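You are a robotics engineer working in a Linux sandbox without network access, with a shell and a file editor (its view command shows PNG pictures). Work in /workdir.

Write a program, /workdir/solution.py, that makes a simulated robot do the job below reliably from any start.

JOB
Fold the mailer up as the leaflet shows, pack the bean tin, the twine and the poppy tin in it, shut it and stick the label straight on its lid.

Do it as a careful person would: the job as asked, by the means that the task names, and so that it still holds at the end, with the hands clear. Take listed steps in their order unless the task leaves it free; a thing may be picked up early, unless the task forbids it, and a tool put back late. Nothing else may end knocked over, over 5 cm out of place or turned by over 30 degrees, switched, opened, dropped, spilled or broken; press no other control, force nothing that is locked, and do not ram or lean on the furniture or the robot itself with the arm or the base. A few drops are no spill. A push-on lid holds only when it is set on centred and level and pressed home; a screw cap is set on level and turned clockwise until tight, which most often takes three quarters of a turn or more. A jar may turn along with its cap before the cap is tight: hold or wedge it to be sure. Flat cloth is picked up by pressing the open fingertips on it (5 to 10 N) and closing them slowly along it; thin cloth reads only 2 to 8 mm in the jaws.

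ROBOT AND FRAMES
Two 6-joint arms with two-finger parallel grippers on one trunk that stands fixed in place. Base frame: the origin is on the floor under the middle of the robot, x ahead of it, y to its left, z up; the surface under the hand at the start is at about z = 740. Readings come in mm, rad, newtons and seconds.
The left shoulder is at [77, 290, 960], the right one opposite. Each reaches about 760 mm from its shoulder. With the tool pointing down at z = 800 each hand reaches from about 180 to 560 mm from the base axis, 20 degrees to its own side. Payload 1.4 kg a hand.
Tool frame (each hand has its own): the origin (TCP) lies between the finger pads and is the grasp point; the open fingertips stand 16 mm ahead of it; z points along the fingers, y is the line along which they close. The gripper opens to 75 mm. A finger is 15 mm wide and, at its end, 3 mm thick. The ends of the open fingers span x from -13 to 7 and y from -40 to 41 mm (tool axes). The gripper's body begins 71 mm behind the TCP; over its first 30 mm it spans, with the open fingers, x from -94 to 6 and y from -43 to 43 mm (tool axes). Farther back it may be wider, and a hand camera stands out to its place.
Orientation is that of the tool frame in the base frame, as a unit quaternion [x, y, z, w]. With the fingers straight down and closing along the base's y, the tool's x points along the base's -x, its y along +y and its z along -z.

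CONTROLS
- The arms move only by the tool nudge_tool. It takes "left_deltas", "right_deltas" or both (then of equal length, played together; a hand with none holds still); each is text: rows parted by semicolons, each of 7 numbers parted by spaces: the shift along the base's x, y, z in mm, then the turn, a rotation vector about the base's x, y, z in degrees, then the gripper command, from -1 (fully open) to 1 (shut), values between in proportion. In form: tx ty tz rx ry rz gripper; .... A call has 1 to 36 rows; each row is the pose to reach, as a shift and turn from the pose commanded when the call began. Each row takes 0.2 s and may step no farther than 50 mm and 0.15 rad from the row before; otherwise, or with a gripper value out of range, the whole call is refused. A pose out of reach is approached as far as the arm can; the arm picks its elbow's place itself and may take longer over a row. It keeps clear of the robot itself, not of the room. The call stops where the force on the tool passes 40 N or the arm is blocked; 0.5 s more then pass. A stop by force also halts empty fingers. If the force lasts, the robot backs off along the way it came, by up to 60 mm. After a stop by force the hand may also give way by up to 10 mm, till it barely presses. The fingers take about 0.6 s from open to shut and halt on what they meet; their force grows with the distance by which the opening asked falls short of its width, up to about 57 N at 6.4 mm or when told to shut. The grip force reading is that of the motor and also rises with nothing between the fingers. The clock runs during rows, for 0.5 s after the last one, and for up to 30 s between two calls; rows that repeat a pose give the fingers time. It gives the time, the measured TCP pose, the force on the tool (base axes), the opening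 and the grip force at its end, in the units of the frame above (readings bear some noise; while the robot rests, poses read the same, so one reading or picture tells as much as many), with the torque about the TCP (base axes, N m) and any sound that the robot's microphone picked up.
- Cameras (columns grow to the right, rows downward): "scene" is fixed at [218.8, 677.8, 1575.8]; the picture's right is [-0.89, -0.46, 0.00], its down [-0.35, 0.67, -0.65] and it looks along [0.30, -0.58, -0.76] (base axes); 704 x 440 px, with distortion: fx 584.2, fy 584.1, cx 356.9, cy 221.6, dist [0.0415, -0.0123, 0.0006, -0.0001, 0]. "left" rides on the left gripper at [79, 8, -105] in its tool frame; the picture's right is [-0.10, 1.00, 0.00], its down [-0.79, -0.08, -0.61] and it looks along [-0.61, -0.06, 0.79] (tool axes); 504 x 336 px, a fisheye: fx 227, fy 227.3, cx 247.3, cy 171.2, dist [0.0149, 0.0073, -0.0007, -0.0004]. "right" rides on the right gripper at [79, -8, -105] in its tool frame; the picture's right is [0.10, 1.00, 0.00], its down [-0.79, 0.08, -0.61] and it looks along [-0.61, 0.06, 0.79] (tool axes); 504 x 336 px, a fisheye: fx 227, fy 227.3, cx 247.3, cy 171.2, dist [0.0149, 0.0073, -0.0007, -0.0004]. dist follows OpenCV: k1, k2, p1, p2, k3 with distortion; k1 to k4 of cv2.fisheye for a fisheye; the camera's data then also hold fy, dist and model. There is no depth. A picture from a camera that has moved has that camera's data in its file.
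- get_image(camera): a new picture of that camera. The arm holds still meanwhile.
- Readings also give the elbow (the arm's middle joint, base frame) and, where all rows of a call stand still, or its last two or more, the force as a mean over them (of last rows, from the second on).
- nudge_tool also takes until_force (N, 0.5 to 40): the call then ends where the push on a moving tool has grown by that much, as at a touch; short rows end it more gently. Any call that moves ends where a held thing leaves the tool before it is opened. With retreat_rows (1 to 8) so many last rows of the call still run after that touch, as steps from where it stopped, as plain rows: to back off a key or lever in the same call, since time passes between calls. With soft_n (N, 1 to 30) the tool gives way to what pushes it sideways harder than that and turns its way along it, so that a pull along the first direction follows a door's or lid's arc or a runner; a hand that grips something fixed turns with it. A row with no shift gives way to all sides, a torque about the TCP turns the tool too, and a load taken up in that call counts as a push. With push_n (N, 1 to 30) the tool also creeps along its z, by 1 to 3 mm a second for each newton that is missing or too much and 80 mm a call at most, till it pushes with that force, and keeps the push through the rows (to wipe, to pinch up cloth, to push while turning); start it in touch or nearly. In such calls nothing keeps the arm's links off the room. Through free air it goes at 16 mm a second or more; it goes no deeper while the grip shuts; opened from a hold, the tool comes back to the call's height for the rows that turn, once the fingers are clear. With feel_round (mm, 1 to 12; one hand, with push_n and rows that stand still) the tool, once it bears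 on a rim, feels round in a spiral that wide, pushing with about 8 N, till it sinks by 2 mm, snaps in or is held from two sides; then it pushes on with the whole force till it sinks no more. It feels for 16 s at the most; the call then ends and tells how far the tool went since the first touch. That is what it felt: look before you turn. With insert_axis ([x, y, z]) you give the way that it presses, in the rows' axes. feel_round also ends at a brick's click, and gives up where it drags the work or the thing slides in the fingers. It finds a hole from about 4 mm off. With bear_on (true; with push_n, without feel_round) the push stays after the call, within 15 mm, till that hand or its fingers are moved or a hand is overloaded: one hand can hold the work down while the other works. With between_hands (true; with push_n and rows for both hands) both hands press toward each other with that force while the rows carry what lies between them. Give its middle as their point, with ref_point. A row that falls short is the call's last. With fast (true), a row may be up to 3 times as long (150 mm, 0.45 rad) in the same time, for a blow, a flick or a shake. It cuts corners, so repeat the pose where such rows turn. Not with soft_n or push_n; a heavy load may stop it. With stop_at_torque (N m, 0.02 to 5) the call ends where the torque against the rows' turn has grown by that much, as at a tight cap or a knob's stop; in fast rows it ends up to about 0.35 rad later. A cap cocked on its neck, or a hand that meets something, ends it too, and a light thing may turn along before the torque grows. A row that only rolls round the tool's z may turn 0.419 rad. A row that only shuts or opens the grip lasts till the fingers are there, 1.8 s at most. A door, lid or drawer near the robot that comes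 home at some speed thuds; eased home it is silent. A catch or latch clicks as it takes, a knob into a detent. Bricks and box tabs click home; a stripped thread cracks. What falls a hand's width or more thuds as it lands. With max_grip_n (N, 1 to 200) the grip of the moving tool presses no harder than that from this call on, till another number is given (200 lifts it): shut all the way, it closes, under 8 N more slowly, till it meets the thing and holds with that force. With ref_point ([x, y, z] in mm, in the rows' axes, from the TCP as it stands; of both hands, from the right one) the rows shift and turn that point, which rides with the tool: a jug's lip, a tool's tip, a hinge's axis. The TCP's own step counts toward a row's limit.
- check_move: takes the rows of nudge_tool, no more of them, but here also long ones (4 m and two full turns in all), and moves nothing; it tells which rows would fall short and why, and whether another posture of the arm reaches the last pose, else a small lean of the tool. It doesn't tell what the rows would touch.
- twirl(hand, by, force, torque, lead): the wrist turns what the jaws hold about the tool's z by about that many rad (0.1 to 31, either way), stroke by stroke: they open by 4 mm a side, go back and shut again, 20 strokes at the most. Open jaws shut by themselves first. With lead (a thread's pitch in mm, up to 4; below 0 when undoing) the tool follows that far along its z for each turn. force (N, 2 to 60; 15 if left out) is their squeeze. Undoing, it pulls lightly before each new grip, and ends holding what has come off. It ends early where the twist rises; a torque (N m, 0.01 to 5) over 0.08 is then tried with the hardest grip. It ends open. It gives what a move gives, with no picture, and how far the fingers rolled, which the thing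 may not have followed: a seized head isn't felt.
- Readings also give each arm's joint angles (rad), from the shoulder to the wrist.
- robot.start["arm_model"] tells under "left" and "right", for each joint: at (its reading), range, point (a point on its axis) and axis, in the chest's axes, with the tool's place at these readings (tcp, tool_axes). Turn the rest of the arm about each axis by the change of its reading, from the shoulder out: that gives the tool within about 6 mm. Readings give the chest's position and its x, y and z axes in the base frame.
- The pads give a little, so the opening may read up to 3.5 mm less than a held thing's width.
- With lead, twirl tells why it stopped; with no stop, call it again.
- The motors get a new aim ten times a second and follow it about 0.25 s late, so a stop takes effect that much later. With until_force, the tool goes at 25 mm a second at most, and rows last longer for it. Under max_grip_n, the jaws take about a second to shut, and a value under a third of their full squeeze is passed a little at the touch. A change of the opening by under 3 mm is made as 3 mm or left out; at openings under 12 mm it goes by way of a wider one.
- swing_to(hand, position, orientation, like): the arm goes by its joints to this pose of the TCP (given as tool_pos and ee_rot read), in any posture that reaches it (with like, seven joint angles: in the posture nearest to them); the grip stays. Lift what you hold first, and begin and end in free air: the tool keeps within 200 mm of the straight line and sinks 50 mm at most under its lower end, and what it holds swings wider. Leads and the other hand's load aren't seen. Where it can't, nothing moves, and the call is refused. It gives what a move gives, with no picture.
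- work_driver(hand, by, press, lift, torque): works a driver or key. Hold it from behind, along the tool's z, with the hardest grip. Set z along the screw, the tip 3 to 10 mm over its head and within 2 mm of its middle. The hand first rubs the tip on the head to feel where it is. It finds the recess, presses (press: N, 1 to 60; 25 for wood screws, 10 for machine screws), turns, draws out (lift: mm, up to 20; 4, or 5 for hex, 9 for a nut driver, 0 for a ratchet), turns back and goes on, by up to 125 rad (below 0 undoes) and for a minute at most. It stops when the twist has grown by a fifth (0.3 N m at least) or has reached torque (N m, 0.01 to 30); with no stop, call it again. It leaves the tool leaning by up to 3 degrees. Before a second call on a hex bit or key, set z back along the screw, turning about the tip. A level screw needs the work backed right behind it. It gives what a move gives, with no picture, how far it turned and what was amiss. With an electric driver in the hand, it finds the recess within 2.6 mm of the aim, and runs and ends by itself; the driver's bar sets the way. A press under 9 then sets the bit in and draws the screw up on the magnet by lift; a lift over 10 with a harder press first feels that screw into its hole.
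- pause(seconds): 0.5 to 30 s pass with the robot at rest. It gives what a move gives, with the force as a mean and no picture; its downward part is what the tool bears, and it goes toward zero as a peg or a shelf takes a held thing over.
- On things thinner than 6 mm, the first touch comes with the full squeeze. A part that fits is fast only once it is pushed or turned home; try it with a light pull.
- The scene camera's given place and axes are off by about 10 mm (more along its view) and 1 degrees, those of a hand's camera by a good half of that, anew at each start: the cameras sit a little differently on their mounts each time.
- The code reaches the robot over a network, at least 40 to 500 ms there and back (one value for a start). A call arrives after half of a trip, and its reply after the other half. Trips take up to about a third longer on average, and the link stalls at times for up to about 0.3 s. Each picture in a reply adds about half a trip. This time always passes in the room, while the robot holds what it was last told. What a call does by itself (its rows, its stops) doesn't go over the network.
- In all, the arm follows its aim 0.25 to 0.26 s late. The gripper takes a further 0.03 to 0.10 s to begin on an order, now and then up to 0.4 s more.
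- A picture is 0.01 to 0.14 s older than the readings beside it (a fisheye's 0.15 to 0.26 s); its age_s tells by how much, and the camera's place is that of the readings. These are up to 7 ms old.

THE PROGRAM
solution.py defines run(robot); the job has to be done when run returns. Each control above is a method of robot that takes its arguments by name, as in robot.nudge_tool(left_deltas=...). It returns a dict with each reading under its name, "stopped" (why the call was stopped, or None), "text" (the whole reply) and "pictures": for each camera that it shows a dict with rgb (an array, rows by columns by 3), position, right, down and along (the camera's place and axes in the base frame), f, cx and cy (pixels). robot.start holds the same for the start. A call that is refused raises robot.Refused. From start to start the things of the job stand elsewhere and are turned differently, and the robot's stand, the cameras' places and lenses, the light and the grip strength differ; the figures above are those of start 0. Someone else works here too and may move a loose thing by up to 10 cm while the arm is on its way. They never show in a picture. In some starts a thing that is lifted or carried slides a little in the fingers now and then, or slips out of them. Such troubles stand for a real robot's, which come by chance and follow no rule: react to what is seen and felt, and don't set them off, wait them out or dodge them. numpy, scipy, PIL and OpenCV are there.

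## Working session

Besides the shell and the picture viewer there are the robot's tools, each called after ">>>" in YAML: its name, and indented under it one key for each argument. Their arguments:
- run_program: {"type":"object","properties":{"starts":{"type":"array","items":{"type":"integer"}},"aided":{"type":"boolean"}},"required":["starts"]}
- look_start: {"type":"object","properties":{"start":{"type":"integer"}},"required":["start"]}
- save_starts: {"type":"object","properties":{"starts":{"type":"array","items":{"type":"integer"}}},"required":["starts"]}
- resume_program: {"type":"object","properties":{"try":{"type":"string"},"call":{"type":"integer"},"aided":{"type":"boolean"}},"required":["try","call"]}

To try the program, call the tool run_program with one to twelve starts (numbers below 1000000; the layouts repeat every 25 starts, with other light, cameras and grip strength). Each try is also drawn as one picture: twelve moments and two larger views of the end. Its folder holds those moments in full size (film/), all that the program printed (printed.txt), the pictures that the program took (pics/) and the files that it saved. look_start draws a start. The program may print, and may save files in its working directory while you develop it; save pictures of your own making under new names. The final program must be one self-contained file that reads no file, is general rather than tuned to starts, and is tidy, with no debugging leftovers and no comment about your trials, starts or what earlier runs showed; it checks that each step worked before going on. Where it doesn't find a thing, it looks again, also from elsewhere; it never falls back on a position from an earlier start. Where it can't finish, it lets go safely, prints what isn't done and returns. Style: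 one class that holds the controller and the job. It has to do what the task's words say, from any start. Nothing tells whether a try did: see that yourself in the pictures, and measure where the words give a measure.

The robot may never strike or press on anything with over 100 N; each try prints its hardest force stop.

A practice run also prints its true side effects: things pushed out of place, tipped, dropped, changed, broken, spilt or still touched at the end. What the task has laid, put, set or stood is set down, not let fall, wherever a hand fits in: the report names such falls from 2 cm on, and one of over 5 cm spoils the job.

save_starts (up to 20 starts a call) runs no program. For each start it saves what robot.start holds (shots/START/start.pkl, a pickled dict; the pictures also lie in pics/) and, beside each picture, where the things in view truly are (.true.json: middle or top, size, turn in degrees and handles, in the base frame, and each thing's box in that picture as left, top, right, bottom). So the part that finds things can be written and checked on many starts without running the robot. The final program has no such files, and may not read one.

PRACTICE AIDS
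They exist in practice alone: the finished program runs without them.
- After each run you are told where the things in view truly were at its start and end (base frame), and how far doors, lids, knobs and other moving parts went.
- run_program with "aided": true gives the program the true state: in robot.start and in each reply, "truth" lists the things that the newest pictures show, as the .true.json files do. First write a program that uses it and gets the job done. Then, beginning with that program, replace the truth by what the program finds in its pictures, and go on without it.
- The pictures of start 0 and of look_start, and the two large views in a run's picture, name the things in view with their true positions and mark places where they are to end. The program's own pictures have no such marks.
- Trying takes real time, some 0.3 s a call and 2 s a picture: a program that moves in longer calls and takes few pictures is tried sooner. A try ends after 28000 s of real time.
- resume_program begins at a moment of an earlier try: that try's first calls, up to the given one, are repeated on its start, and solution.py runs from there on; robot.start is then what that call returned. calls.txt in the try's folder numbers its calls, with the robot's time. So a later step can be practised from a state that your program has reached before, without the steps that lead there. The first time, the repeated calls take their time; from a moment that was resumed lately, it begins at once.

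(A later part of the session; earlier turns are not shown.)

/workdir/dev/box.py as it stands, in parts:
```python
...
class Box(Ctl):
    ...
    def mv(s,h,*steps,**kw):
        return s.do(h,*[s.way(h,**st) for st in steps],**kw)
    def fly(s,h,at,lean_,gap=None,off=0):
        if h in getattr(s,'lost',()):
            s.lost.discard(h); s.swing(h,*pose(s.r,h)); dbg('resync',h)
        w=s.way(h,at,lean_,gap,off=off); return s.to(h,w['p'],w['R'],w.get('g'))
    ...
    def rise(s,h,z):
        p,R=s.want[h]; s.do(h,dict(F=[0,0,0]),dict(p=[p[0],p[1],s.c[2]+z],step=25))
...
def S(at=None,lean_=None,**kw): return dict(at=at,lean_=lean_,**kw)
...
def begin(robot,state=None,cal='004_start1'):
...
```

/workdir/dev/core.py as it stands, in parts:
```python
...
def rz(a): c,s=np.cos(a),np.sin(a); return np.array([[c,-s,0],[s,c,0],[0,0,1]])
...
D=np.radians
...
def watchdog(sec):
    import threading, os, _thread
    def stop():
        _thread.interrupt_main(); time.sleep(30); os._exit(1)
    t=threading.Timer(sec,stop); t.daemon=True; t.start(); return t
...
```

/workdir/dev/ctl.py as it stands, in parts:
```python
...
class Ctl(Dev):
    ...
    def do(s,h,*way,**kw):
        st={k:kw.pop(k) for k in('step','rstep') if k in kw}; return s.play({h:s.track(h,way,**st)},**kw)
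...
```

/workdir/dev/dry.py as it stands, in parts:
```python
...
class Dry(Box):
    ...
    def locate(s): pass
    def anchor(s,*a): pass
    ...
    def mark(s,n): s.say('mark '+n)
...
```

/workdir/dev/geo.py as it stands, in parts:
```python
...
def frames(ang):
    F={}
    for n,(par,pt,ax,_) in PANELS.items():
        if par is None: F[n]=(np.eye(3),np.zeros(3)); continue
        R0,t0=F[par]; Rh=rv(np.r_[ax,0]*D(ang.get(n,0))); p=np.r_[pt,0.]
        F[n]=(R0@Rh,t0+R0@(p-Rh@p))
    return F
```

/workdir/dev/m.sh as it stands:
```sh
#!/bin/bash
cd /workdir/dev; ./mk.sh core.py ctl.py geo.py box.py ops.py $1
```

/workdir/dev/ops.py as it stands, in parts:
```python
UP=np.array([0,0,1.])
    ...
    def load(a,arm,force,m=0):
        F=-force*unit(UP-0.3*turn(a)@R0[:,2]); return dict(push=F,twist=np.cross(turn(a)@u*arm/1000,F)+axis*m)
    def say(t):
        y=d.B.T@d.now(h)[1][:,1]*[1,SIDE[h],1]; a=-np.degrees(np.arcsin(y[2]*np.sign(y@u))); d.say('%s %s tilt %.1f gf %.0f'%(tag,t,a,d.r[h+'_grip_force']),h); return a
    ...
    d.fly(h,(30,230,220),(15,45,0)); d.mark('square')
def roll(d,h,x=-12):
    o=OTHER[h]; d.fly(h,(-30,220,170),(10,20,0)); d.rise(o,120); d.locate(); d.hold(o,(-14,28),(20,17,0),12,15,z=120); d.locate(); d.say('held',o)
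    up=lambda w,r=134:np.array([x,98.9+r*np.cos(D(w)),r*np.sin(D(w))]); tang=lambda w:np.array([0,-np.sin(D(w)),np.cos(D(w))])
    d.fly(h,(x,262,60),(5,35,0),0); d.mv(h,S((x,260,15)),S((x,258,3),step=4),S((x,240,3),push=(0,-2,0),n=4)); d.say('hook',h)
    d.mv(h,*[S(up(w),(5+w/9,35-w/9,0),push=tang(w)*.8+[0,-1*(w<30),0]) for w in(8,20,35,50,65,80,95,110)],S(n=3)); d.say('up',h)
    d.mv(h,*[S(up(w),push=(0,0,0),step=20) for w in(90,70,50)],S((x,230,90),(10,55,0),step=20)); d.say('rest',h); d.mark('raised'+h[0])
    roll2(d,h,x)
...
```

View /workdir/runs/044_start1/film.png

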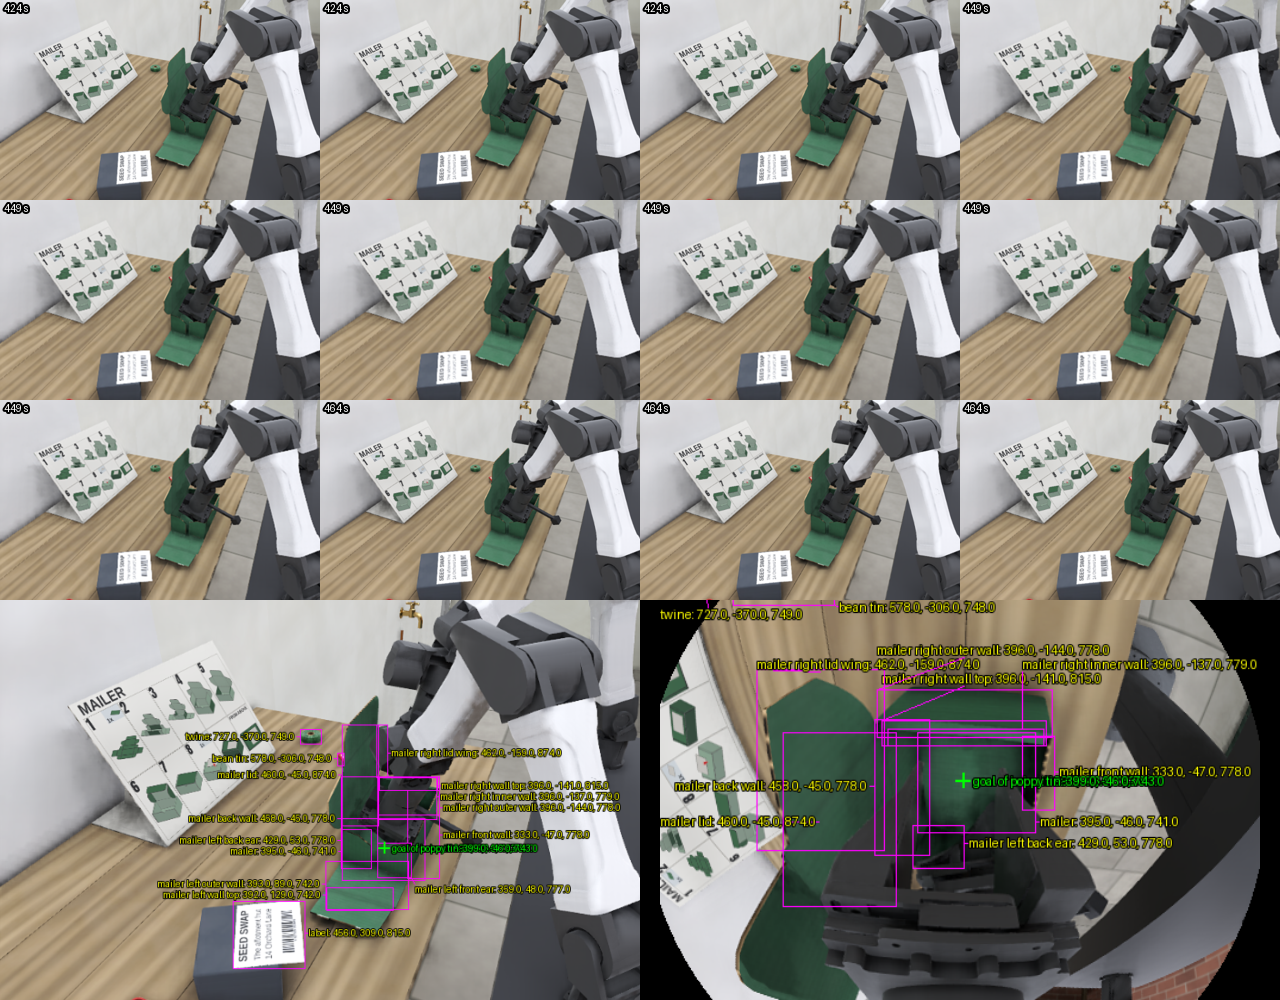

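```bash
cd /workdir; cat dev/chk.py; cat dev/dry.py; cat dev/plan.py; cat runs/038_start1/dbg.txt | cut -c1-170
```

```text
from core import *
exec(open('/workdir/dev/geo.py').read())
from scipy.spatial import ConvexHull
TIP=np.array([-3,0,16.])
def fill(poly,step=4):
    P=np.array(poly,float); lo,hi=P.min(0),P.max(0); G=np.stack(np.meshgrid(np.arange(lo[0],hi[0],step),np.arange(lo[1],hi[1],step)),-1).reshape(-1,2)
    c=P.astype(np.float32); G=[g for g in G if cv2.pointPolygonTest(c,(float(g[0]),float(g[1])),False)>=0]
    E=[a+(b-a)*k for a,b in zip(P,np.roll(P,-1,0)) for k in np.linspace(0,1,int(np.linalg.norm(b-a)/2)+2)]
    A=np.array(G+E); return np.c_[A,0*A[:,0]]
PTS={n:fill(v[3]) for n,v in PANELS.items()}
def box(x,y,z): return [(a,b,c) for a in x for b in y for c in z]
def parts(h,op):
    o=op/2; out={}
    for s,n in((1,'f+'),(-1,'f-')): out[n]=box((-10,4),(s*o,s*(o+3)),(16,))+box((-94,7),(s*o,s*(o+22)),(-62,-72))
    out['body']=box((-94,6),(-43,43),(-71,-101)); out['motor']=box((-76,-12),(-32,32),(-101,-200))
    c=CAMP[h]; out['cam']=box((c[0]-8,c[0]+22),(c[1]-13,c[1]+13),(c[2]-22,c[2]+6)); out['boom']=box((-12,80),(c[1]-5,c[1]+5),(-122,-110))
    return {k:np.array(v,float) for k,v in out.items()}
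_H={}
def hulls(h,op):
    k=(h,round(op))
    if k not in _H: _H[k]={n:(V,ConvexHull(V).equations) for n,V in parts(h,op).items()}
    return _H[k]
def clear(h,tip,R,op,ang,lim=8,skip=()):
    F=frames(ang); p=np.array(tip,float)-R@TIP; out={}
    for n,(V,E) in hulls(h,op).items():
        z=(V@R.T+p)[:,2].min()+1.5
        if z<lim: out[n+'/table']=z
        for m,(Rp,t) in F.items():
            if m in skip: continue
            Q=(PTS[m]@Rp.T+t-p)@R; d=(Q@E[:,:3].T+E[:,3]).max(1).min()-1.5
            if d<lim: out[n+'/'+m]=d
    return out
def show(tag,h,tip,R,op,ang,cs=((370,-50),(370,20),(370,110)),**k):
    c=clear(h,tip,R,op,ang,**k); ms=[ik(h,np.array([x,y,741.5])+tip-R@TIP,R) for x,y in cs]
    print(tag,np.round(tip),'ik',' '.join('%.2f'%m for q,m in ms),'|',' '.join('%s:%.0f'%kv for kv in c.items()))
def on(name,ang,x,y,n=0):
    R,t=frames(ang)[name]; return R@[x,y,n]+t
# offline dry run of the op code: IK margins, robot body, hand-hand gaps
import sys
from chk import *
exec(open('ctl.py').read()); exec(open('box.py').read()); exec(open('ops.py').read())
def dbg(*a): pass
_H={}
def cloud(h,op):
    k=('c',h,round(op))
    if k not in _H:
        P=[]
        for n,(V,E) in hulls(h,op).items():
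            P+=[a+(b-a)*t for i,a in enumerate(V) for b in V[:i] for t in(0,.25,.5,.75,1)]
        _H[k]=np.array(P)
    return _H[k]
class Dry(Box):
    def __init__(s,x,y,th=0):
        s.x={h:np.zeros(42) for h in HANDS}; s.lead={h:np.zeros(6) for h in HANDS}; s.F={h:np.zeros(6) for h in HANDS}; s.g={h:-1 for h in HANDS}
        s.q={h:ik(h,np.array([300,250.*SIDE[h],1000]),NAT)[0] for h in HANDS}; s.qc=dict(s.q); s.want={h:s.now(h) for h in HANDS}
        s.c=np.array([x,y,741.5]); s.B=rz(D(th)); s.lean={h:(0,0,0) for h in HANDS}; s.bad={}; s.r={'text':'','left_opening':62,'right_opening':62,'left_grip_force':9,'right_grip_force':9}; s.band={h:np.zeros((2,6)) for h in HANDS}; s.truth={}
    def now(s,h): return s.model(h,s.q[h],s.lead[h])
    def locate(s): pass
    def anchor(s,*a): pass
    def pic(s,*a,**k): pass
    def mark(s,n): s.say('mark '+n)
    def say(s,tag,h=None):
        if s.bad: print('  ',tag,' '.join('%s:%.2f'%kv if kv[0][:2]=='ik' else '%s:%.0f'%kv for kv in s.bad.items()))
        s.bad={}
    def flag(s,k,v,lim):
        if v<lim: s.bad[k]=min(v,s.bad.get(k,1e9))
    def play(s,plan,**kw):
        n=max(len(v) for v in plan.values())
        for k in range(n):
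            for h,W in plan.items():
                q,g,F=W[min(k,len(W)-1)]; s.q[h]=q; s.g[h]=g; s.F[h]=F
                p,R,P,A=fk(h,q,True); s.qc[h]=q+(np.cross(A,(p+R@TIP-P)/1000)@F[:3]+A@F[3:])/KP
                for qq in(q,s.qc[h]):
                    p2,R2=fk(h,qq); s.flag('ik'+h[0],min(ik(h,p2,R2)[1],(qq-QLO).min(),(QHI-qq).min()),.06)
                    C=cloud(h,(1-g)*37.5)@R2.T+p2; s.flag('body'+h[0],np.maximum(C[:,0]-168,C[:,2]-862).min(),25)
                s.flag('-offs'+h[0],-np.linalg.norm(p2-p),-75)
            if k%2 and k<n-1: continue
            (pl,Rl,Pl,_),(pr,Rr,Pr,_)=[fk(h,s.q[h],True) for h in HANDS]
            if np.linalg.norm(pl-pr)<350:
                Q=(cloud('left',(1-s.g['left'])*37.5)@Rl.T+pl-pr)@Rr
                s.flag('hands',min((Q@E[:,:3].T+E[:,3]).max(1).min() for V,E in hulls('right',(1-s.g['right'])*37.5).values()),40)
                L=lambda P:np.concatenate([np.linspace(P[i],P[i+1],6) for i in(2,3)])
                s.flag('arms',np.linalg.norm(L(Pl)[:,None]-L(Pr),axis=2).min()-90,30)
        return True
for x,y in eval(sys.argv[2]) if len(sys.argv)>2 else((372,-52),(372,20),(372,110)):
    print('box',x,y); d=Dry(x,y); exec(sys.argv[1])
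# grid + DP search for leans along a path, left-hand (own) coordinates
from chk import *
import itertools
PT={n:fill(v[3],6)[::1] for n,v in PANELS.items()}
OFFOK=[10,100]
def own(v): return lean(v[0],-v[1],v[2])
def cloudof(ang,skip=()):
    F=frames(ang); return np.concatenate([PT[m]@R.T+t for m,(R,t) in F.items() if m not in skip])
def gaps(tip,R,op,A,B):
    """A: cloud that nothing may touch, B: cloud that the fingers may touch"""
    p=tip-R@TIP; Qa=(A-p)@R; Qb=(B-p)@R; Qa=Qa[(np.abs(Qa[:,1])<70)&(Qa[:,2]<40)]; Qb=Qb[(np.abs(Qb[:,1])<70)&(Qb[:,2]<40)]; Q=np.r_[Qa,Qb]; c=40; who=''; t=40
    for n,(V,E) in hulls('left',op).items():
        z=(V@R.T+p)[:,2].min()+1.5
        if n[0]=='f': z=max(z,(V[4:]@R.T+p)[:,2].min()+1.5) if z>0 else z
        if z<c: c,who=z,n+'/table'
        S=Qa if n[0]=='f' else Q
        if len(S):
            d=(S@E[:,:3].T+E[:,3]).max(1).min()-1.5
            if d<c: c,who=d,n
        if n[0]=='f' and len(Qb): t=min(t,(Qb@E[:,:3].T+E[:,3]).max(1).min()-1.5)
    return c,who,t
def backoff(tip,R,op,B,n):
    '''how far the tip must retreat along n till the fingers are off the cloud B'''
    p=tip-R@TIP; Q=(B-p)@R; v=n@R; far=-99
    for k,(V,E) in hulls('left',op).items():
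        if k[0]!='f': continue
        d=Q@E[:,:3].T+E[:,3]-1.5; a=-(E[:,:3]@v)   # d+a*t<=0 inside
        a=np.where(np.abs(a)<1e-6,1e-6,a); t=-d/a
        hi=np.where(a>0,t,1e9).min(1); lo=np.where(a<0,t,-1e9).max(1); ok=hi>lo
        if ok.any(): far=max(far,hi[ok].max())
    return far
def reach(tip,R,op,boxes):
    ms=[];qs=[];body=99
    V=np.concatenate([v for v,E in hulls('left',op).values()])
    for x,y,th in boxes:
        B=rz(D(th)); p=np.array([x,y,741.5])+B@(tip-R@TIP); q,m=ik('left',p,B@R); ms.append(m); qs.append(q)
        C=V@(B@R).T+p; body=min(body,np.maximum(C[:,0]-168,C[:,2]-862).min())
    return min(ms),qs[0],body
def links(q,A,box):
    x,y,th=box; _,_,P,Ax=fk('left',q,True); P=(np.r_[P,[P[4]+Ax[4]*60]]-[x,y,741.5])@rz(D(th)); c=99
    for a,b,r in((P[2],P[3],42),(P[3],P[4],40),(P[4],P[6],40)):
        t=np.clip((A-a)@(b-a)/((b-a)@(b-a)),0,1); c=min(c,np.linalg.norm(A-a-t[:,None]*(b-a),axis=1).min()-r)
    return c
def search(way,boxes,A=range(-40,61,10),I=range(0,91,10),Ro=range(-120,121,30),need=15,smooth=3,op=0,extra=None):
    G=np.array(list(itertools.product(A,I,Ro))); Rs=[own(g) for g in G]; st=[]
    for tip0,ang,touch,nrm in way:
        tip0=np.array(tip0,float); Ac=cloudof(ang,touch); Bc=cloudof(ang,[m for m in PANELS if m not in touch]) if touch else np.zeros((0,3)); out=[]
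        for g,R in zip(G,Rs):
            off=backoff(tip0,R,op,Bc,nrm) if touch else 0
            if not -5<off<40: continue
            tip=tip0+nrm*off; m,q,body=reach(tip,R,op,boxes)
            if m<0.04 or body<22: continue
            c,who,t=gaps(tip,R,op,Ac,Bc); l=links(q,Ac[Ac[:,2]>60],boxes[0])/2 if (Ac[:,2]>60).any() else 99
            if l<c: c,who=l,'link/2'
            cost=max(0,need-c)**2/20+max(0,0.25-m)**2*100+max(0,40-body)**2/100+max(0,off-OFFOK[0])**2/OFFOK[1]+(extra(g,tip,R) if extra else 0)
            out.append((cost,g,q,c,who,off,m,body))
        out.sort(key=lambda o:o[0]); st.append(out[:500])
        if not out: print('none at',tip0); return
    tot=np.array([o[0] for o in st[0]]); back=[]
    for a,b in zip(st,st[1:]):
        qa=np.array([o[2] for o in a]); qb=np.array([o[2] for o in b]); M=tot[:,None]+smooth*((qa[:,None]-qb)**2).sum(2); back.append(M.argmin(0)); tot=M.min(0)+[o[0] for o in b]
    k=[tot.argmin()]
    for b in back[::-1]: k.append(b[k[-1]])
    for (tip,ang,touch,nrm),s,i in zip(way,st,k[::-1]):
        cost,g,q,c,who,t,m,body=s[i]; print(np.round(tip+nrm*t),g,'clear %.0f %s off %.0f ik %.2f body %.0f'%(c,who,t,m,body),np.round(q,1))
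def test(way,leans,boxes,op=0):
    for (tip,ang,touch,nrm),g in zip(way,leans):
        tip=np.array(tip,float); Ac=cloudof(ang,touch); Bc=cloudof(ang,[m for m in PANELS if m not in touch]) if touch else np.zeros((0,3))
        off=backoff(tip,own(g),op,Bc,nrm) if touch else 0; tip=tip+nrm*off
        m,q,body=reach(tip,own(g),op,boxes); c,who,t=gaps(tip,own(g),op,Ac,Bc); print(np.round(tip),g,'clear %.0f %s link %.0f off %.0f ik %.2f body %.0f'%(c,who,links(q,Ac,boxes[0]),off,m,body),np.round(q,1))
def at(name,ang,x,y,touch=None):
    R,t=frames(ang)[name]; return R@[x,y,0]+t,ang,touch or (name,),-R[:,2]
64 190s front r at [-111.  -26.    7.] err [-5.  2.  4.] F [-0. -2.  9.] op 75 front=10 
65 191s hook r at [-93. -26.   5.] err [1. 2. 2.] F [-10.  -6.   4.] op 75 front=17 lid=1 
66 193s 30 r at [-83. -26.  23.] err [4. 2. 7.] F [-6. -2. -4.] op 75 front=33 (383, -44, 742, 0, 0)
67 194s 45 r at [-72. -26.  36.] err [4. 3. 4.] F [-7. -1. -5.] op 75 front=46 (385, -43, 742, 0, 0)
68 196s 60 r at [-59. -25.  45.] err [2. 4. 2.] F [-12.  -6.   0.] op 75 front=57 (387, -43, 742, 1, 0)
69 198s 75 r at [-42. -25.  53.] err [1. 4. 3.] F [-11.  -7.   2.] op 75 front=72 (389, -43, 742, 1, 0)
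70 200s 95 r at [-21. -26.  58.] err [3. 3. 3.] F [-3. -0. -3.] op 70 front=90 
71 201s 115 r at [-19. -31.  54.] err [-3.  0.  2.] F [5. 5. 1.] op 48 front=101 (390, -43, 742, 2, 0)
72 202s 135 r at [-11. -32.  39.] err [-3. -0. -3.] F [-1. -0.  7.] op 32 front=124 (391, -43, 742, 2, 0)
73 204s 150 r at [ -4. -32.  32.] err [-5. -0.  0.] F [-12.  -5.   9.] op 32 front=138 Lfe=-3 Rfe=-3 
74 206s 162 r at [ -2. -33.  29.] err [-8. -1.  8.] F [-11.  -4.  17.] op 32 front=142 Lfe=-9 Rfe=-9 (391, -43, 741, 2, 0)
75 207s 172 r at [ -1. -33.  26.] err [-9. -1. 15.] F [-10.  -5.  23.] op 32 front=145 Lfe=-16 Rfe=-16 
76 210s top r at [  0. -33.  24.] err [-8. -1. 12.] F [-7. -3. 22.] op 32 front=149 Lfe=-28 Rfe=-28 
77 212s top r at [  1. -33.  23.] err [-8. -1. 11.] F [-6. -2. 22.] op 32 Lfe=-34 Rfe=-34 
78 215s top r at [  2. -33.  22.] err [-7. -1. 10.] F [-6. -2. 22.] op 32 front=153 Lfe=-45 Rfe=-45 (392, -43, 741, 2, 0)
79 219s out r at [-76. -40. 118.] err [ 4. -5.  8.] F [ 0. -2. -4.] op 31 front=81 Lfe=-21 Rfe=-21 (392, -43, 742, 2, 0)
MARK front call 80
84 231s held l at [-22. 153.   4.] err [-14.   7.   1.] F [-3.  1. 29.] op 49 Linner=12 Ltop=0 Rinner=23 
86 238s front ear r at [-93. 122.   9.] err [ 1. -1. -2.] F [-3. -3.  3.] op 0  
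87 239s -20.9 r at [-75. 126.  13.] err [ 8. -1.  1.] F [-5. -2.  2.] op 0 front=83 Rfe=-10 
88 241s 0 r at [-61. 129.  16.] err [ 9. -3.  1.] F [-7. -1.  2.] op 0 front=85 Rfe=5 
89 242s 30 r at [-51. 134.  17.] err [ 2.  2. -0.] F [0. 1. 4.] op 0 front=87 Rbe=-22 Rfe=18 
90 244s 60 r at [-32. 125.  25.] err [6. 2. 2.] F [-5. -0.  3.] op 0 front=89 Rfe=48 
91 246s 90 r at [-29. 103.  28.] err [-1. -2.  0.] F [-5. -3.  2.] op 0 Rfe=80 
92 248s 120 r at [-33.  81.  30.] err [-3. -4. -1.] F [-5. -3.  3.] op 0 front=83 Rfe=119 
93 249s 145 r at [-43.  65.  34.] err [-5. -4.  4.] F [ 1. -3. -5.] op 0 front=77 Rfe=145 
94 251s 160 r at [-50.  59.  31.] err [-4. -4.  2.] F [ 2. -1. -5.] op 0 Rfe=158 
95 253s top r at [-50.  60.  31.] err [-4. -4.  2.] F [ 2. -1. -5.] op 0  
97 258s out r at [-27. 197. 177.] err [ 3. -3.  7.] F [-1. -1. -5.] op 0  
99 266s back ear r at [101. 116.  11.] err [-3. -2. -3.] F [13. -3. -4.] op 0  
100 267s -22.2 r at [ 78. 128.   9.] err [-8.  3. -6.] F [12. -1. -5.] op 0 Rbe=-2 
101 269s 0 r at [ 66. 136.  12.] err [-7.  4. -4.] F [10. -2. -5.] op 0 Rbe=12 
102 270s 30 r at [ 47. 132.  15.] err [-4.  1. -2.] F [ 9. -2. -5.] op 0 Rbe=36 Rfe=88 
103 272s 60 r at [ 27. 115.  22.] err [-7. -4.  1.] F [ 7. -3. -5.] op 0 Rbe=71 
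104 274s 90 r at [17. 95. 25.] err [-9. -6.  0.] F [ 5. -3. -5.] op 0 back=80 Rbe=96 
105 276s 120 r at [25. 78. 26.] err [-3. -2. -1.] F [ 2. -2.  3.] op 0 Rbe=114 
106 277s 145 r at [39. 68. 31.] err [1. 0. 4.] F [ 4. -2. -6.] op 0 back=76 Rbe=133 
107 279s 160 r at [48. 62. 32.] err [ 3. -0.  5.] F [ 5. -2. -4.] op 0 Rbe=149 
108 281s top r at [50. 62. 33.] err [ 4. -0.  6.] F [ 5. -2. -4.] op 0  
110 287s out r at [-22. 198. 177.] err [ 8. -2.  7.] F [-1. -2. -3.] op 0  
MARK earsr call 110
114 297s held r at [-23. 149.   6.] err [-15.   3.   3.] F [-1. -1. 30.] op 49 Rbe=83 (391, -41, 742, 2, 0)
116 304s front ear l at [-95. 122.   8.] err [-1. -1. -0.] F [-1.  6.  2.] op 0  
117 305s -20.9 l at [-74. 125.  19.] err [ 9. -2.  8.] F [-2. -1. -6.] op 0 front=84 Lfe=-12 
118 307s 0 l at [-63. 126.  23.] err [ 8. -6.  9.] F [-2.  0. -6.] op 0 front=86 Lfe=2 
119 309s 30 l at [-52. 130.  24.] err [ 3. -1.  6.] F [ 2. -4. -5.] op 0 front=88 Lfe=19 
120 310s 60 l at [-37. 121.  25.] err [ 3. -2. -0.] F [-8.  2.  3.] op 0 front=92 Lfe=46 (392, -41, 742, 2, 0)
121 312s 90 l at [-30. 104.  30.] err [ 1. -1. -1.] F [-7.  2.  2.] op 0 Lfe=79 
122 314s 120 l at [-36.  87.  31.] err [-4.  2. -3.] F [-4.  8.  3.] op 0 Lfe=120 (392, -41, 743, 2, 1)
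123 315s 145 l at [-45.  68.  31.] err [-5. -2. -1.] F [-4.  6.  3.] op 0 front=79 Lfe=148 (392, -41, 742, 2, 0)
124 317s 160 l at [-53.  61.  29.] err [-5. -2. -1.] F [-4.  6.  2.] op 0 front=76 Lfe=161 
125 319s top l at [-53.  62.  29.] err [-5. -2. -1.] F [-4.  6.  2.] op 0  
127 325s out l at [-21. 193. 175.] err [ 9. -7.  5.] F [-5.  4. -2.] op 0 Lfe=91 
129 331s back ear l at [101. 120.   2.] err [-6.  2. -3.] F [-6.  2.  4.] op 0 Lbe=-19 
130 333s -22.0 l at [ 81. 127.   4.] err [-8.  1. -6.] F [ 7. -1. -5.] op 0 back=80 Lbe=-4 
131 335s 0 l at [ 69. 130.   9.] err [-7. -2. -3.] F [ 8. -1. -6.] op 0 Lbe=8 
132 336s 30 l at [ 49. 129.  20.] err [-5. -2.  1.] F [10.  2. -4.] op 0 Lbe=37 
133 338s 60 l at [ 33. 116.  27.] err [-6. -3.  1.] F [ 8.  1. -4.] op 0 Lbe=67 
134 340s 90 l at [ 27. 100.  33.] err [-4. -2.  2.] F [ 6.  1. -5.] op 0 Lbe=91 
135 342s 120 l at [34. 83. 32.] err [-1.  3. -2.] F [1. 3. 3.] op 0 Lbe=114 
136 343s 145 l at [43. 70. 30.] err [-0.  2. -2.] F [1. 3. 5.] op 0 back=69 Lbe=134 
137 345s 160 l at [52. 65. 28.] err [ 1.  2. -1.] F [1. 2. 4.] op 0 back=65 Lbe=149 
138 347s top l at [54. 65. 29.] err [ 3.  3. -1.] F [2. 2. 5.] op 0  
140 352s out l at [-21. 193. 179.] err [ 9. -7.  9.] F [-1.  2. -4.] op 0  
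MARK earsl call 140
143 362s front pushed l at [-66.  28.  56.] err [ 0. -2.  1.] F [-9.  6.  1.] op 0 front=92 Lbe=83 
144 364s front l at [-90.  27. 124.] err [ 5. -3.  4.] F [-1. -1. -4.] op 0  
146 374s back pushed l at [ 35.  61. 217.] err [-2. -1.  3.] F [ 8. -1. -0.] op 0 back=93 lid=11 Rlidwing=-4 tuckflap=2 
147 377s back l at [186. 150. 211.] err [5. 0. 3.] F [-11.  -1.  -1.] op 0 back=90 Rlidwing=-1 
MARK square call 148
```

```bash
cd /workdir/dev; python - <<'E'
s=open('ops.py').read()
a=s.index('def roll(d,h')
s=s[:a]+'''def grip_wall(d,h,x=-15,force=12,z=45):
    d.fly(h,(x,95.5,115),(20,0,0),35); d.mv(h,S((x,95.5,z),step=12),S(gap=0,n=5),max_grip_n=200); d.say('wall gripped',h); d.anchor(h); d.mv(h,S(push=(0,0,-force),n=3))
def shift(d,h,x,y,angle=0):
    p,R=d.want[h]; B=rz(D(angle)); c=np.array([x,y,d.c[2]]); q=c+B@d.B.T@(p-d.c); F=d.F[h][:3].copy()
    d.do(h,dict(F=-UP*2,n=2),dict(p=q,R=B@d.B.T@R,step=12),dict(F=F,n=3)); d.say('shifted',h); d.locate()
def raise_strip(d,h,x=-12):
    up=lambda w,r=134:np.array([x,98.9+r*np.cos(D(w)),r*np.sin(D(w))]); tang=lambda w:np.array([0,-np.sin(D(w)),np.cos(D(w))])
    d.fly(h,(x,262,60),(5,35,0),0); d.mv(h,S((x,260,15)),S((x,258,3),step=4),S((x,240,3),push=(0,-2,0),n=4)); d.say('hook',h)
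    d.mv(h,*[S(up(w),(5+w/9,35-w/9,0),push=tang(w)*.8+[0,-1*(w<30),0]) for w in(8,20,35,50,65,80,95,110)],S(n=3)); d.say('up',h)
    d.mv(h,*[S(up(w),push=(0,0,0),step=20) for w in(90,70,50)],S((x,230,90),(10,55,0),step=20)); d.say('rest',h); d.mark('raised'+h[0])
def wipe(d,h,x=-12,r0=15):
    def at(w,t,i,r,v,g,f,fr=0.5,off=2):
        R,p=frames(dict(outerL=w,topL=t,innerL=i))['innerL']; return S(R@[x,178.5+r,-off]+p,(np.interp(v,[25,55],[20,12]),v,0),gap=g,off=-g/2,push=f*(R[:,2]+fr*R[:,1]))
    d.mv(h,at(43,1,25,r0,55,10,0,off=25)); d.say('ready',h)
    for a in((65,5,28,r0,55,30,0.5,0),(88,8,30,r0,55,60,1,0),(90,20,32,r0,55,70,4),(90,40,34,r0,55,70,5),(90,60,36,r0+2,55,70,5),(90,78,40,r0+8,48,65,4),(90,84,55,r0+16,32,48,3),(90,88,70,r0+24,14,33,2),(90,88,82,r0+30,3,22,1)):
        d.mv(h,at(*a),S(n=1)); d.say(a[:4],h)
def seat(d,h,x=-12):
    for n in range(3):
        d.mv(h,S((x,95.5,32),(20,0,0),gap=0,push=(0,0,-3),n=6),max_grip_n=14); d.say('pinched',h); heard=d.r['text'].count('click')
        for st,f in((S((x,95.5,28),push=(0,0,-20),n=8),14),(S(n=6),200),(S(n=4),25),(S(n=4),12)):
            d.mv(h,st,max_grip_n=f); d.say('grip %d'%f,h); heard+=d.r['text'].count('click')
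            if heard>1: break
        d.mv(h,S(push=(0,0,0),n=3),S(gap=30,n=4),max_grip_n=200); d.say('opened',h)
        if heard: break
    d.mv(h,S((x-10,95.5,120),step=20)); d.say('out',h); d.mark('roll'+h[0])
'''
open('ops.py','w').write(s)
E
cat > e12.py <<'E'
def run(robot):
    watchdog(1200)
    d=begin(robot,'044/rollr'); d.rise('left',130); d.fly('left',(-30,230,200),(10,20,0)); d.locate()
    grip_wall(d,'right'); shift(d,'right',390,-120); d.mark('shifted')
    raise_strip(d,'left'); wipe(d,'left'); seat(d,'left')
E
./m.sh e12.py; python dry.py "grip_wall(d,'right');raise_strip(d,'left');wipe(d,'left')" "[(390,-120),(390,-80)]"
```

```text
box 390 -120
box 390 -80
```

>>> resume_program:
  try: "044_start1"
  call: 184
  aided: true

```text
start 1: the program ran to its end; ended at 557 s after 39 calls; force stops 0; side effects: seed box right side is still touched; seed box right inner is still touched; picture: runs/045_start1/film.png
truly, at the start (base frame, mm): mailer middle [372.0, -52.0, 741.0], turned -90.0 degrees; bean tin middle [578.0, -306.0, 748.0], turned -135.0 degrees; mailer inside top [376.0, -52.0, 743.0], turned -90.0 degrees; twine middle [727.0, -370.0, 749.0], turned 165.0 degrees; poppy tin middle [491.0, -406.0, 748.0], turned 135.0 degrees; label middle [456.0, 309.0, 815.0], turned -59.0 degrees; mailer left front ear middle [276.0, 71.0, 741.0], turned to -0.0 degrees (shut 90.0, open 0.0); mailer front wall middle [275.0, -52.0, 741.0], turned to 0.0 degrees (shut 90.0, open 0.0); mailer left outer wall middle [373.0, 83.0, 741.0], turned to 0.0 degrees (shut 90.0, open 0.0); mailer left wall top middle [373.0, 123.0, 741.0], turned to 0.0 degrees (shut 90.0, open 0.0); mailer left inner wall middle [373.0, 162.0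, 741.0], turned to 0.0 degrees (shut 90.0, open 0.0); mailer left back ear middle [469.0, 70.0, 741.0], turned to 0.0 degrees (shut 90.0, open 0.0); mailer right front ear middle [275.0, -175.0, 741.0], turned to -0.0 degrees (shut 90.0, open 0.0); mailer back wall middle [470.0, -53.0, 741.0], turned to -0.0 degrees (shut 90.0, open 0.0); mailer right outer wall middle [372.0, -187.0, 741.0], turned to 0.0 degrees (shut 90.0, open 0.0); mailer right wall top middle [372.0, -227.0, 741.0], turned to 0.0 degrees (shut 90.0, open 0.0)
truly, at the end (base frame, mm): mailer middle [386.0, -121.0, 742.0], turned -90.0 degrees; bean tin middle [578.0, -306.0, 748.0], turned -135.0 degrees; twine middle [727.0, -370.0, 749.0], turned 165.0 degrees; poppy tin middle [491.0, -406.0, 748.0], turned 135.0 degrees; label middle [456.0, 309.0, 815.0], turned -59.0 degrees; mailer right front ear middle [351.0, -216.0, 777.0], turned to 89.6 degrees (shut 90.0, open 0.0); mailer right wall top middle [385.0, -217.0, 815.0], turned to 83.3 degrees (shut 90.0, open 0.0); mailer right inner wall middle [385.0, -213.0, 779.0], turned to 97.0 degrees (shut 90.0, open 0.0); mailer right outer wall middle [385.0, -220.0, 778.0], turned to 89.7 degrees (shut 90.0, open 0.0); mailer left wall top middle [387.0, -26.0, 816.0], turned to 81.9 degrees (shut 90.0, open 0.0); mailer left lid wing middle [451.0, -8.0, 876.0], turned to -1.0 degrees (shut 90.0, open 0.0); mailer left front ear middle [352.0, -26.0, 779.0], turned to 89.6 degrees (shut 90.0, open 0.0); mailer front wall middle [324.0, -121.0, 778.0], turned to 89.3 degrees (shut 90.0, open 0.0); mailer left inner wall middle [387.0, -30.0, 781.0], turned to 97.5 degrees (shut 90.0, open 0.0); mailer left outer wall middle [387.0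, -23.0, 780.0], turned to 89.7 degrees (shut 90.0, open 0.0); mailer right lid wing middle [449.0, -237.0, 874.0], turned to -1.4 degrees (shut 90.0, open 0.0)
truly, parts that move: mailer left front ear turns from 90 (shut) to 0 (open) degrees: -0 at the start, -0 to 90.8 on the way, 89.6 at the end; mailer front wall turns from 90 (shut) to 0 (open) degrees: 0 at the start, 0 to 89.3 on the way, 89.3 at the end; mailer left outer wall turns from 90 (shut) to 0 (open) degrees: 0 at the start, -2.9 to 90.4 on the way, 89.7 at the end; mailer left wall top turns from 90 (shut) to 0 (open) degrees: 0 at the start, -0.2 to 98.3 on the way, 81.9 at the end; mailer left inner wall turns from 90 (shut) to 0 (open) degrees: 0 at the start, 0 to 98.8 on the way, 97.5 at the end; mailer left back ear turns from 90 (shut) to 0 (open) degrees: 0 at the start, 0 to 90.1 on the way, 89.6 at the end; mailer right front ear turns from 90 (shut) to 0 (open) degrees: -0 at the start, -0 to 89.8 on the way, 89.6 at the end; mailer back wall turns from 90 (shut) to 0 (open) degrees: -0 at the start, -0 to 88.1 on the way, 88.1 at the end
```

```bash
cd /workdir; cat $(ls -d runs/* | tail -1)/dbg.txt | cut -c1-170
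```

```text
188 476s wall gripped r at [-23.  97.  43.] err [-8.  2. -2.] F [-1. -1.  9.] op 9  (394, -48, 742, 1, 0)
190 481s shifted r at [-35. 167.  43.] err [-4. -3. -0.] F [4. 2. 7.] op 9  (387, -119, 743, -1, 1)
MARK shifted call 190
192 487s hook l at [-15. 239.   1.] err [-3. -1. -2.] F [-6.  4.  3.] op 0 Linner=18 Louter=-3 (387, -119, 743, 0, 1)
193 494s up l at [-13.  54. 125.] err [-1.  1. -1.] F [-5.  9. -0.] op 0 Linner=37 Ltop=10 (387, -120, 743, -1, 1)
194 498s rest l at [ -9. 238.  83.] err [ 3.  8. -7.] F [-6. -1.  3.] op 0 Linner=19 Louter=44 Ltop=1 
MARK raisedl call 194
195 500s ready l at [-17. 191.  53.] err [-6.  2. -2.] F [1. 2. 3.] op 10  (387, -120, 743, 0, 1)
196 503s (65, 5, 28, 15) l at [ -8. 139.  80.] err [ 3. -1.  5.] F [ 0.  3. -6.] op 30 Lbe=87 Louter=67 
197 505s (88, 8, 30, 15) l at [ -9. 112.  67.] err [-0.  1. -2.] F [-4.  5.  5.] op 60 Lbe=90 Louter=90 Ltop=3 
198 506s (90, 20, 32, 15) l at [ -8. 108.  61.] err [ 0.  2. -0.] F [-5. 10.  7.] op 70 Linner=29 Ltop=11 (387, -122, 742, -1, 0)
199 508s (90, 40, 34, 15) l at [ -8. 103.  57.] err [1. 2. 1.] F [-5. 10.  9.] op 70 Linner=35 Ltop=18 (387, -126, 741, -1, 0)
200 509s (90, 60, 36, 17) l at [-8. 99. 51.] err [1. 3. 3.] F [-4.  9. 11.] op 70 Ltop=45 
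201 510s (90, 78, 40, 23) l at [-8. 92. 48.] err [ 1. -1.  6.] F [-0.  2. -1.] op 66 Linner=37 Ltop=74 
202 512s (90, 84, 55, 31) l at [-10.  86.  45.] err [-0. -4.  6.] F [ 0. -1. -2.] op 49 Lfe=89 Linner=42 Louter=88 Ltop=91 
203 514s (90, 88, 70, 39) l at [-11.  84.  37.] err [ 0. -8.  3.] F [-4.  5.  3.] op 33 Linner=55 Ltop=98 (387, -125, 741, -1, 0)
204 516s (90, 88, 82, 45) l at [-11.  83.  34.] err [  1. -10.   5.] F [-4.  6.  2.] op 22 Linner=64 (387, -124, 741, -1, 0)
205 518s pinched l at [-11.  83.  34.] err [  1. -13.   2.] F [-6.  8.  4.] op 22  
206 520s grip 14 l at [-17.  85.  27.] err [ -5. -10.  -1.] F [ 2. -1. 25.] op 22  (387, -125, 741, -1, 0)
207 523s grip 200 l at [-17.  86.  27.] err [ -5. -10.  -1.] F [ 1. -1. 24.] op 21 Linner=68 Ltop=96 
208 524s grip 25 l at [-16.  86.  27.] err [ -4. -10.  -1.] F [ 1. -1. 24.] op 21 Ltop=94 
209 526s grip 12 l at [-17.  86.  25.] err [ -5. -10.  -3.] F [ 2. -2. 24.] op 21 Linner=70 
210 529s opened l at [-10.  86.  30.] err [  2. -10.   2.] F [ 2. -1.  3.] op 30  
211 532s pinched l at [-11.  85.  32.] err [  1. -11.  -0.] F [ 2. -1. -1.] op 21 Linner=74 Ltop=90 (387, -124, 742, -1, 0)
212 534s grip 14 l at [-16.  87.  22.] err [-4. -9. -6.] F [-2. -2. 20.] op 22  (387, -124, 741, -1, 0)
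213 536s grip 200 l at [-17.  87.  21.] err [-5. -9. -7.] F [ 0.  1. 22.] op 18 Linner=86 Ltop=83 
214 538s grip 25 l at [-17.  87.  22.] err [-5. -9. -6.] F [-1.  2. 23.] op 18  
215 540s grip 12 l at [-17.  87.  20.] err [-5. -8. -8.] F [ 2. -2. 20.] op 19 Linner=88 Ltop=81 
   >> 216 ['heard: click, click']
216 542s opened l at [-14.  94.  21.] err [-2. -1. -7.] F [2. 0. 1.] op 30 back=89 Linner=99 Louter=90 (387, -124, 742, -1, 0)
217 544s pinched l at [-15.  93.  26.] err [-3. -3. -6.] F [ 1. -1.  1.] op 9  (386, -121, 743, 0, 1)
218 547s grip 14 l at [-20.  95.  11.] err [ -8.  -0. -17.] F [ 1. -5. 17.] op 10 Rinner=98 (386, -121, 741, 0, 0)
219 549s grip 200 l at [-20.  95.  10.] err [ -8.  -0. -18.] F [ 2. -2. 17.] op 8  
220 551s grip 25 l at [-21.  94.  10.] err [ -9.  -1. -18.] F [ 2. -3. 17.] op 9  
221 553s grip 12 l at [-20.  94.  10.] err [ -8.  -2. -18.] F [ 1. -2. 18.] op 9  
222 555s opened l at [-17.  97.  13.] err [ -5.   1. -15.] F [ 3. -3.  0.] op 30  (386, -121, 742, 0, 0)
223 557s out l at [-21.  91. 124.] err [ 1. -4.  4.] F [ 1.  2. -3.] op 30  
MARK rolll call 223
```

View /workdir/runs/045_start1/film.png

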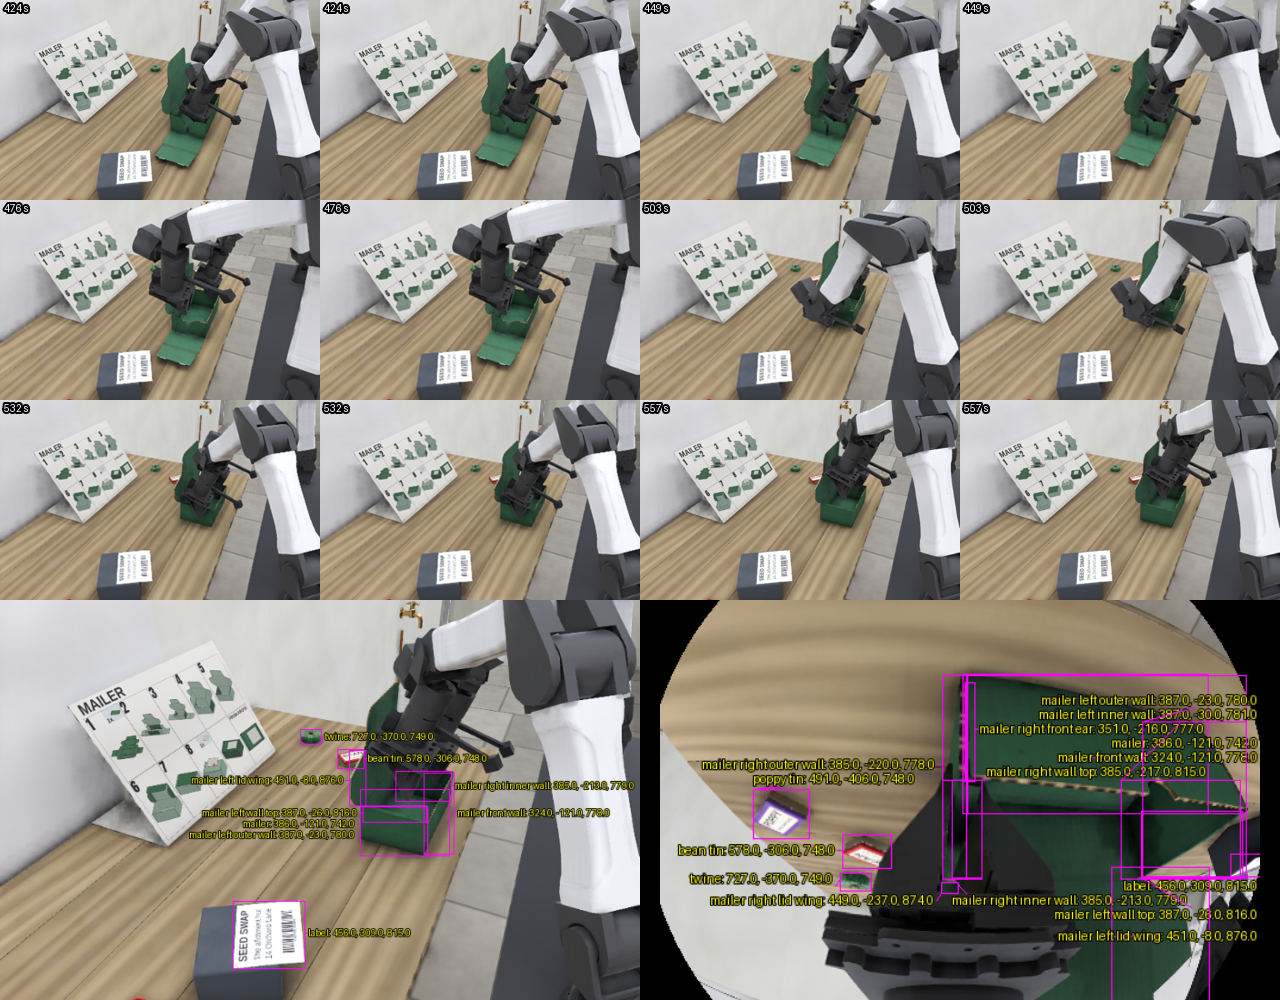

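```bash
cd /workdir/dev; cat t9.py | head -40; python - <<'E'
import json,glob,numpy as np
for s in range(12):
    T={}
    for f in glob.glob(f'/workdir/shots/{s}/pics/*.true.json'):
        for t in json.load(open(f))['things']: T[t['name']]=t
    m=T.get('mailer')
    print(s,m and (m['centre'][:2],m['yaw']+90),[(k[:5],t['centre'][:2],t['yaw'],round(np.hypot(t['centre'][0]-60,t['centre'][1]+300))) for k,t in T.items() if not k.startswith('mailer')])
print({k:v for k,v in T.items() if k in('twine','label','mailer inside','bean tin')})
E
```

```text
from core import *
exec(open('flat.py').read())
import glob
poly,P,N=outline_samples(HALF)
ims=[]
for s in range(12):
    st=pickle.load(open(f'../shots/{s}/start.pkl','rb')); pic=st['pictures']['scene']
    T={}
    for f in glob.glob(f'../shots/{s}/pics/*.true.json'):
        for t in json.load(open(f))['things']: T[t['name']]=t
    c=np.array(T['mailer']['centre']); c[2]=743; Rm=rz(D(T['mailer']['yaw']+90))
    R,t=campose(pic); R2,t2,info=fit_flat(pic,Rm.T@R,Rm.T@(t-c),P,N)
    if info['n']>100: R,t=Rm@R2,Rm@t2+c
    k=3.0; X,Y=np.meshgrid(np.arange(950,100,-k),np.arange(650,-620,-k),indexing='ij')
    uv=project(pic,np.stack([X,Y,X*0+740],-1),R,t); im=sample(pic['rgb'],uv)[...,::-1].copy()
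    px=lambda p:(int((650-p[1])/k),int((950-p[0])/k))
    cv2.polylines(im,[np.array([px(c[:2]+Rm[:2,:2]@p) for p in poly])],True,(0,255,255),1)
    for n,col in(('bean tin',(0,0,255)),('poppy tin',(255,0,255)),('twine',(0,255,0)),('label',(255,0,0))):
        if n in T:
            o=T[n]; Ro=rz(D(o['yaw']))[:2,:2]; cv2.polylines(im,[np.array([px(np.array(o['centre'][:2])+Ro@(np.array(o['size'][:2])*v/2)) for v in([1,1],[1,-1],[-1,-1],[-1,1])])],True,col,1)
    for x in(200,400,600,800):
        for y in(-400,-200,0,200,400): cv2.drawMarker(im,px((x,y)),(255,255,255),cv2.MARKER_CROSS,6)
    cv2.putText(im,str(s),(3,14),0,0.5,(0,255,255),1); ims.append(im)
cv2.imwrite('../pics/a.png',np.vstack([np.hstack(ims[i:i+3]) for i in range(0,12,3)]))
0 ([453.0, 92.0], 28.0) [('bean ', [424.0, -198.0], 145.0, 378), ('twine', [483.0, -294.0], -147.0, 423), ('poppy', [308.0, -147.0], -114.0, 291), ('label', [602.0, 398.0], -117.0, 884)]
1 ([372.0, -52.0], 0.0) [('bean ', [578.0, -306.0], -135.0, 518), ('twine', [727.0, -370.0], 165.0, 671), ('poppy', [491.0, -406.0], 135.0, 444), ('label', [456.0, 309.0], -59.0, 726)]
2 ([334.0, -46.0], 19.0) [('bean ', [267.0, -289.0], 60.0, 207), ('twine', [568.0, -186.0], 54.0, 521), ('poppy', [524.0, -330.0], 11.0, 465), ('label', [456.0, 367.0], -88.0, 776)]
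3 ([322.0, 20.0], -37.0) [('bean ', [364.0, -285.0], 19.0, 304), ('twine', [456.0, -355.0], 100.0, 400), ('poppy', [564.0, -319.0], -44.0, 504), ('label', [476.0, 386.0], -126.0, 802)]
4 ([422.0, 27.0], 25.0) [('bean ', [358.0, -352.0], -23.0, 303), ('twine', [626.0, -138.0], -171.0, 589), ('poppy', [384.0, -229.0], -84.0, 332), ('label', [385.0, 418.0], -122.0, 788)]
5 ([338.0, 90.0], 18.0) [('bean ', [409.0, -267.0], -84.0, 351), ('twine', [505.0, -284.0], -120.0, 445), ('poppy', [306.0, -339.0], 155.0, 249), ('label', [563.0, 354.0], -117.0, 825)]
6 ([394.0, -23.0], 18.0) [('bean ', [582.0, -199.0], 139.0, 532), ('twine', [496.0, -333.0], -149.0, 437), ('poppy', [727.0, -262.0], -112.0, 668), ('label', [597.0, 300.0], -78.0, 805), ('new f', [365.0, 700.0], 0.0, 1045), ('scrap', [525.0, 590.0], -90.0, 1004), ('label', [634.0, 308.0], -78.0, 836)]
7 ([421.0, -37.0], 1.0) [('bean ', [421.0, -383.0], -120.0, 370), ('twine', [679.0, -358.0], -129.0, 622), ('poppy', [572.0, -266.0], -148.0, 513), ('label', [507.0, 372.0], -76.0, 807)]
8 ([355.0, 63.0], 4.0) [('bean ', [266.0, -197.0], 103.0, 230), ('twine', [453.0, -296.0], 150.0, 393), ('poppy', [532.0, -178.0], -14.0, 488), ('label', [370.0, 376.0], -55.0, 744)]
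9 ([331.0, -93.0], 14.0) [('bean ', [367.0, -428.0], -147.0, 333), ('twine', [591.0, -384.0], 123.0, 538), ('poppy', [536.0, -279.0], -65.0, 476), ('label', [303.0, 336.0], -123.0, 681)]
10 ([423.0, 41.0], -1.0) [('bean ', [364.0, -299.0], -119.0, 304), ('twine', [490.0, -283.0], 148.0, 430), ('poppy', [539.0, -181.0], -108.0, 494), ('label', [574.0, 404.0], -80.0, 872)]
11 ([330.0, 120.0], -1.0) [('bean ', [442.0, -225.0], 56.0, 389), ('twine', [644.0, -142.0], -88.0, 605), ('poppy', [444.0, -93.0], -2.0, 436), ('label', [480.0, 467.0], -75.0, 874)]
{'bean tin': {'name': 'bean tin', 'centre': [442.0, -225.0, 748.0], 'size': [70.0, 48.0, 16.0], 'yaw': 56.0, 'tilt': 0, 'foot_top_z': [740.0, 756.0], 'box': [86, 149, 114, 178]}, 'mailer inside': {'name': 'mailer inside', 'top': [334.0, 120.0, 743.0], 'size': [152.0, 96.0], 'yaw': -91.0}, 'twine': {'name': 'twine', 'centre': [644.0, -142.0, 749.0], 'size': [54.0, 54.0, 18.0], 'yaw': -88.0, 'tilt': 0, 'foot_top_z': [740.0, 758.0], 'box': [147, 211, 156, 222]}, 'label': {'name': 'label', 'centre': [480.0, 467.0, 815.0], 'size': [110.0, 91.0, 0.0], 'yaw': -75.0, 'tilt': 0, 'foot_top_z': [814.0, 816.0], 'box': [392, 153, 442, 201]}}
```

```bash
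cd /workdir/dev; OMP_NUM_THREADS=1 python t9.py
```

```text
(no output)
```

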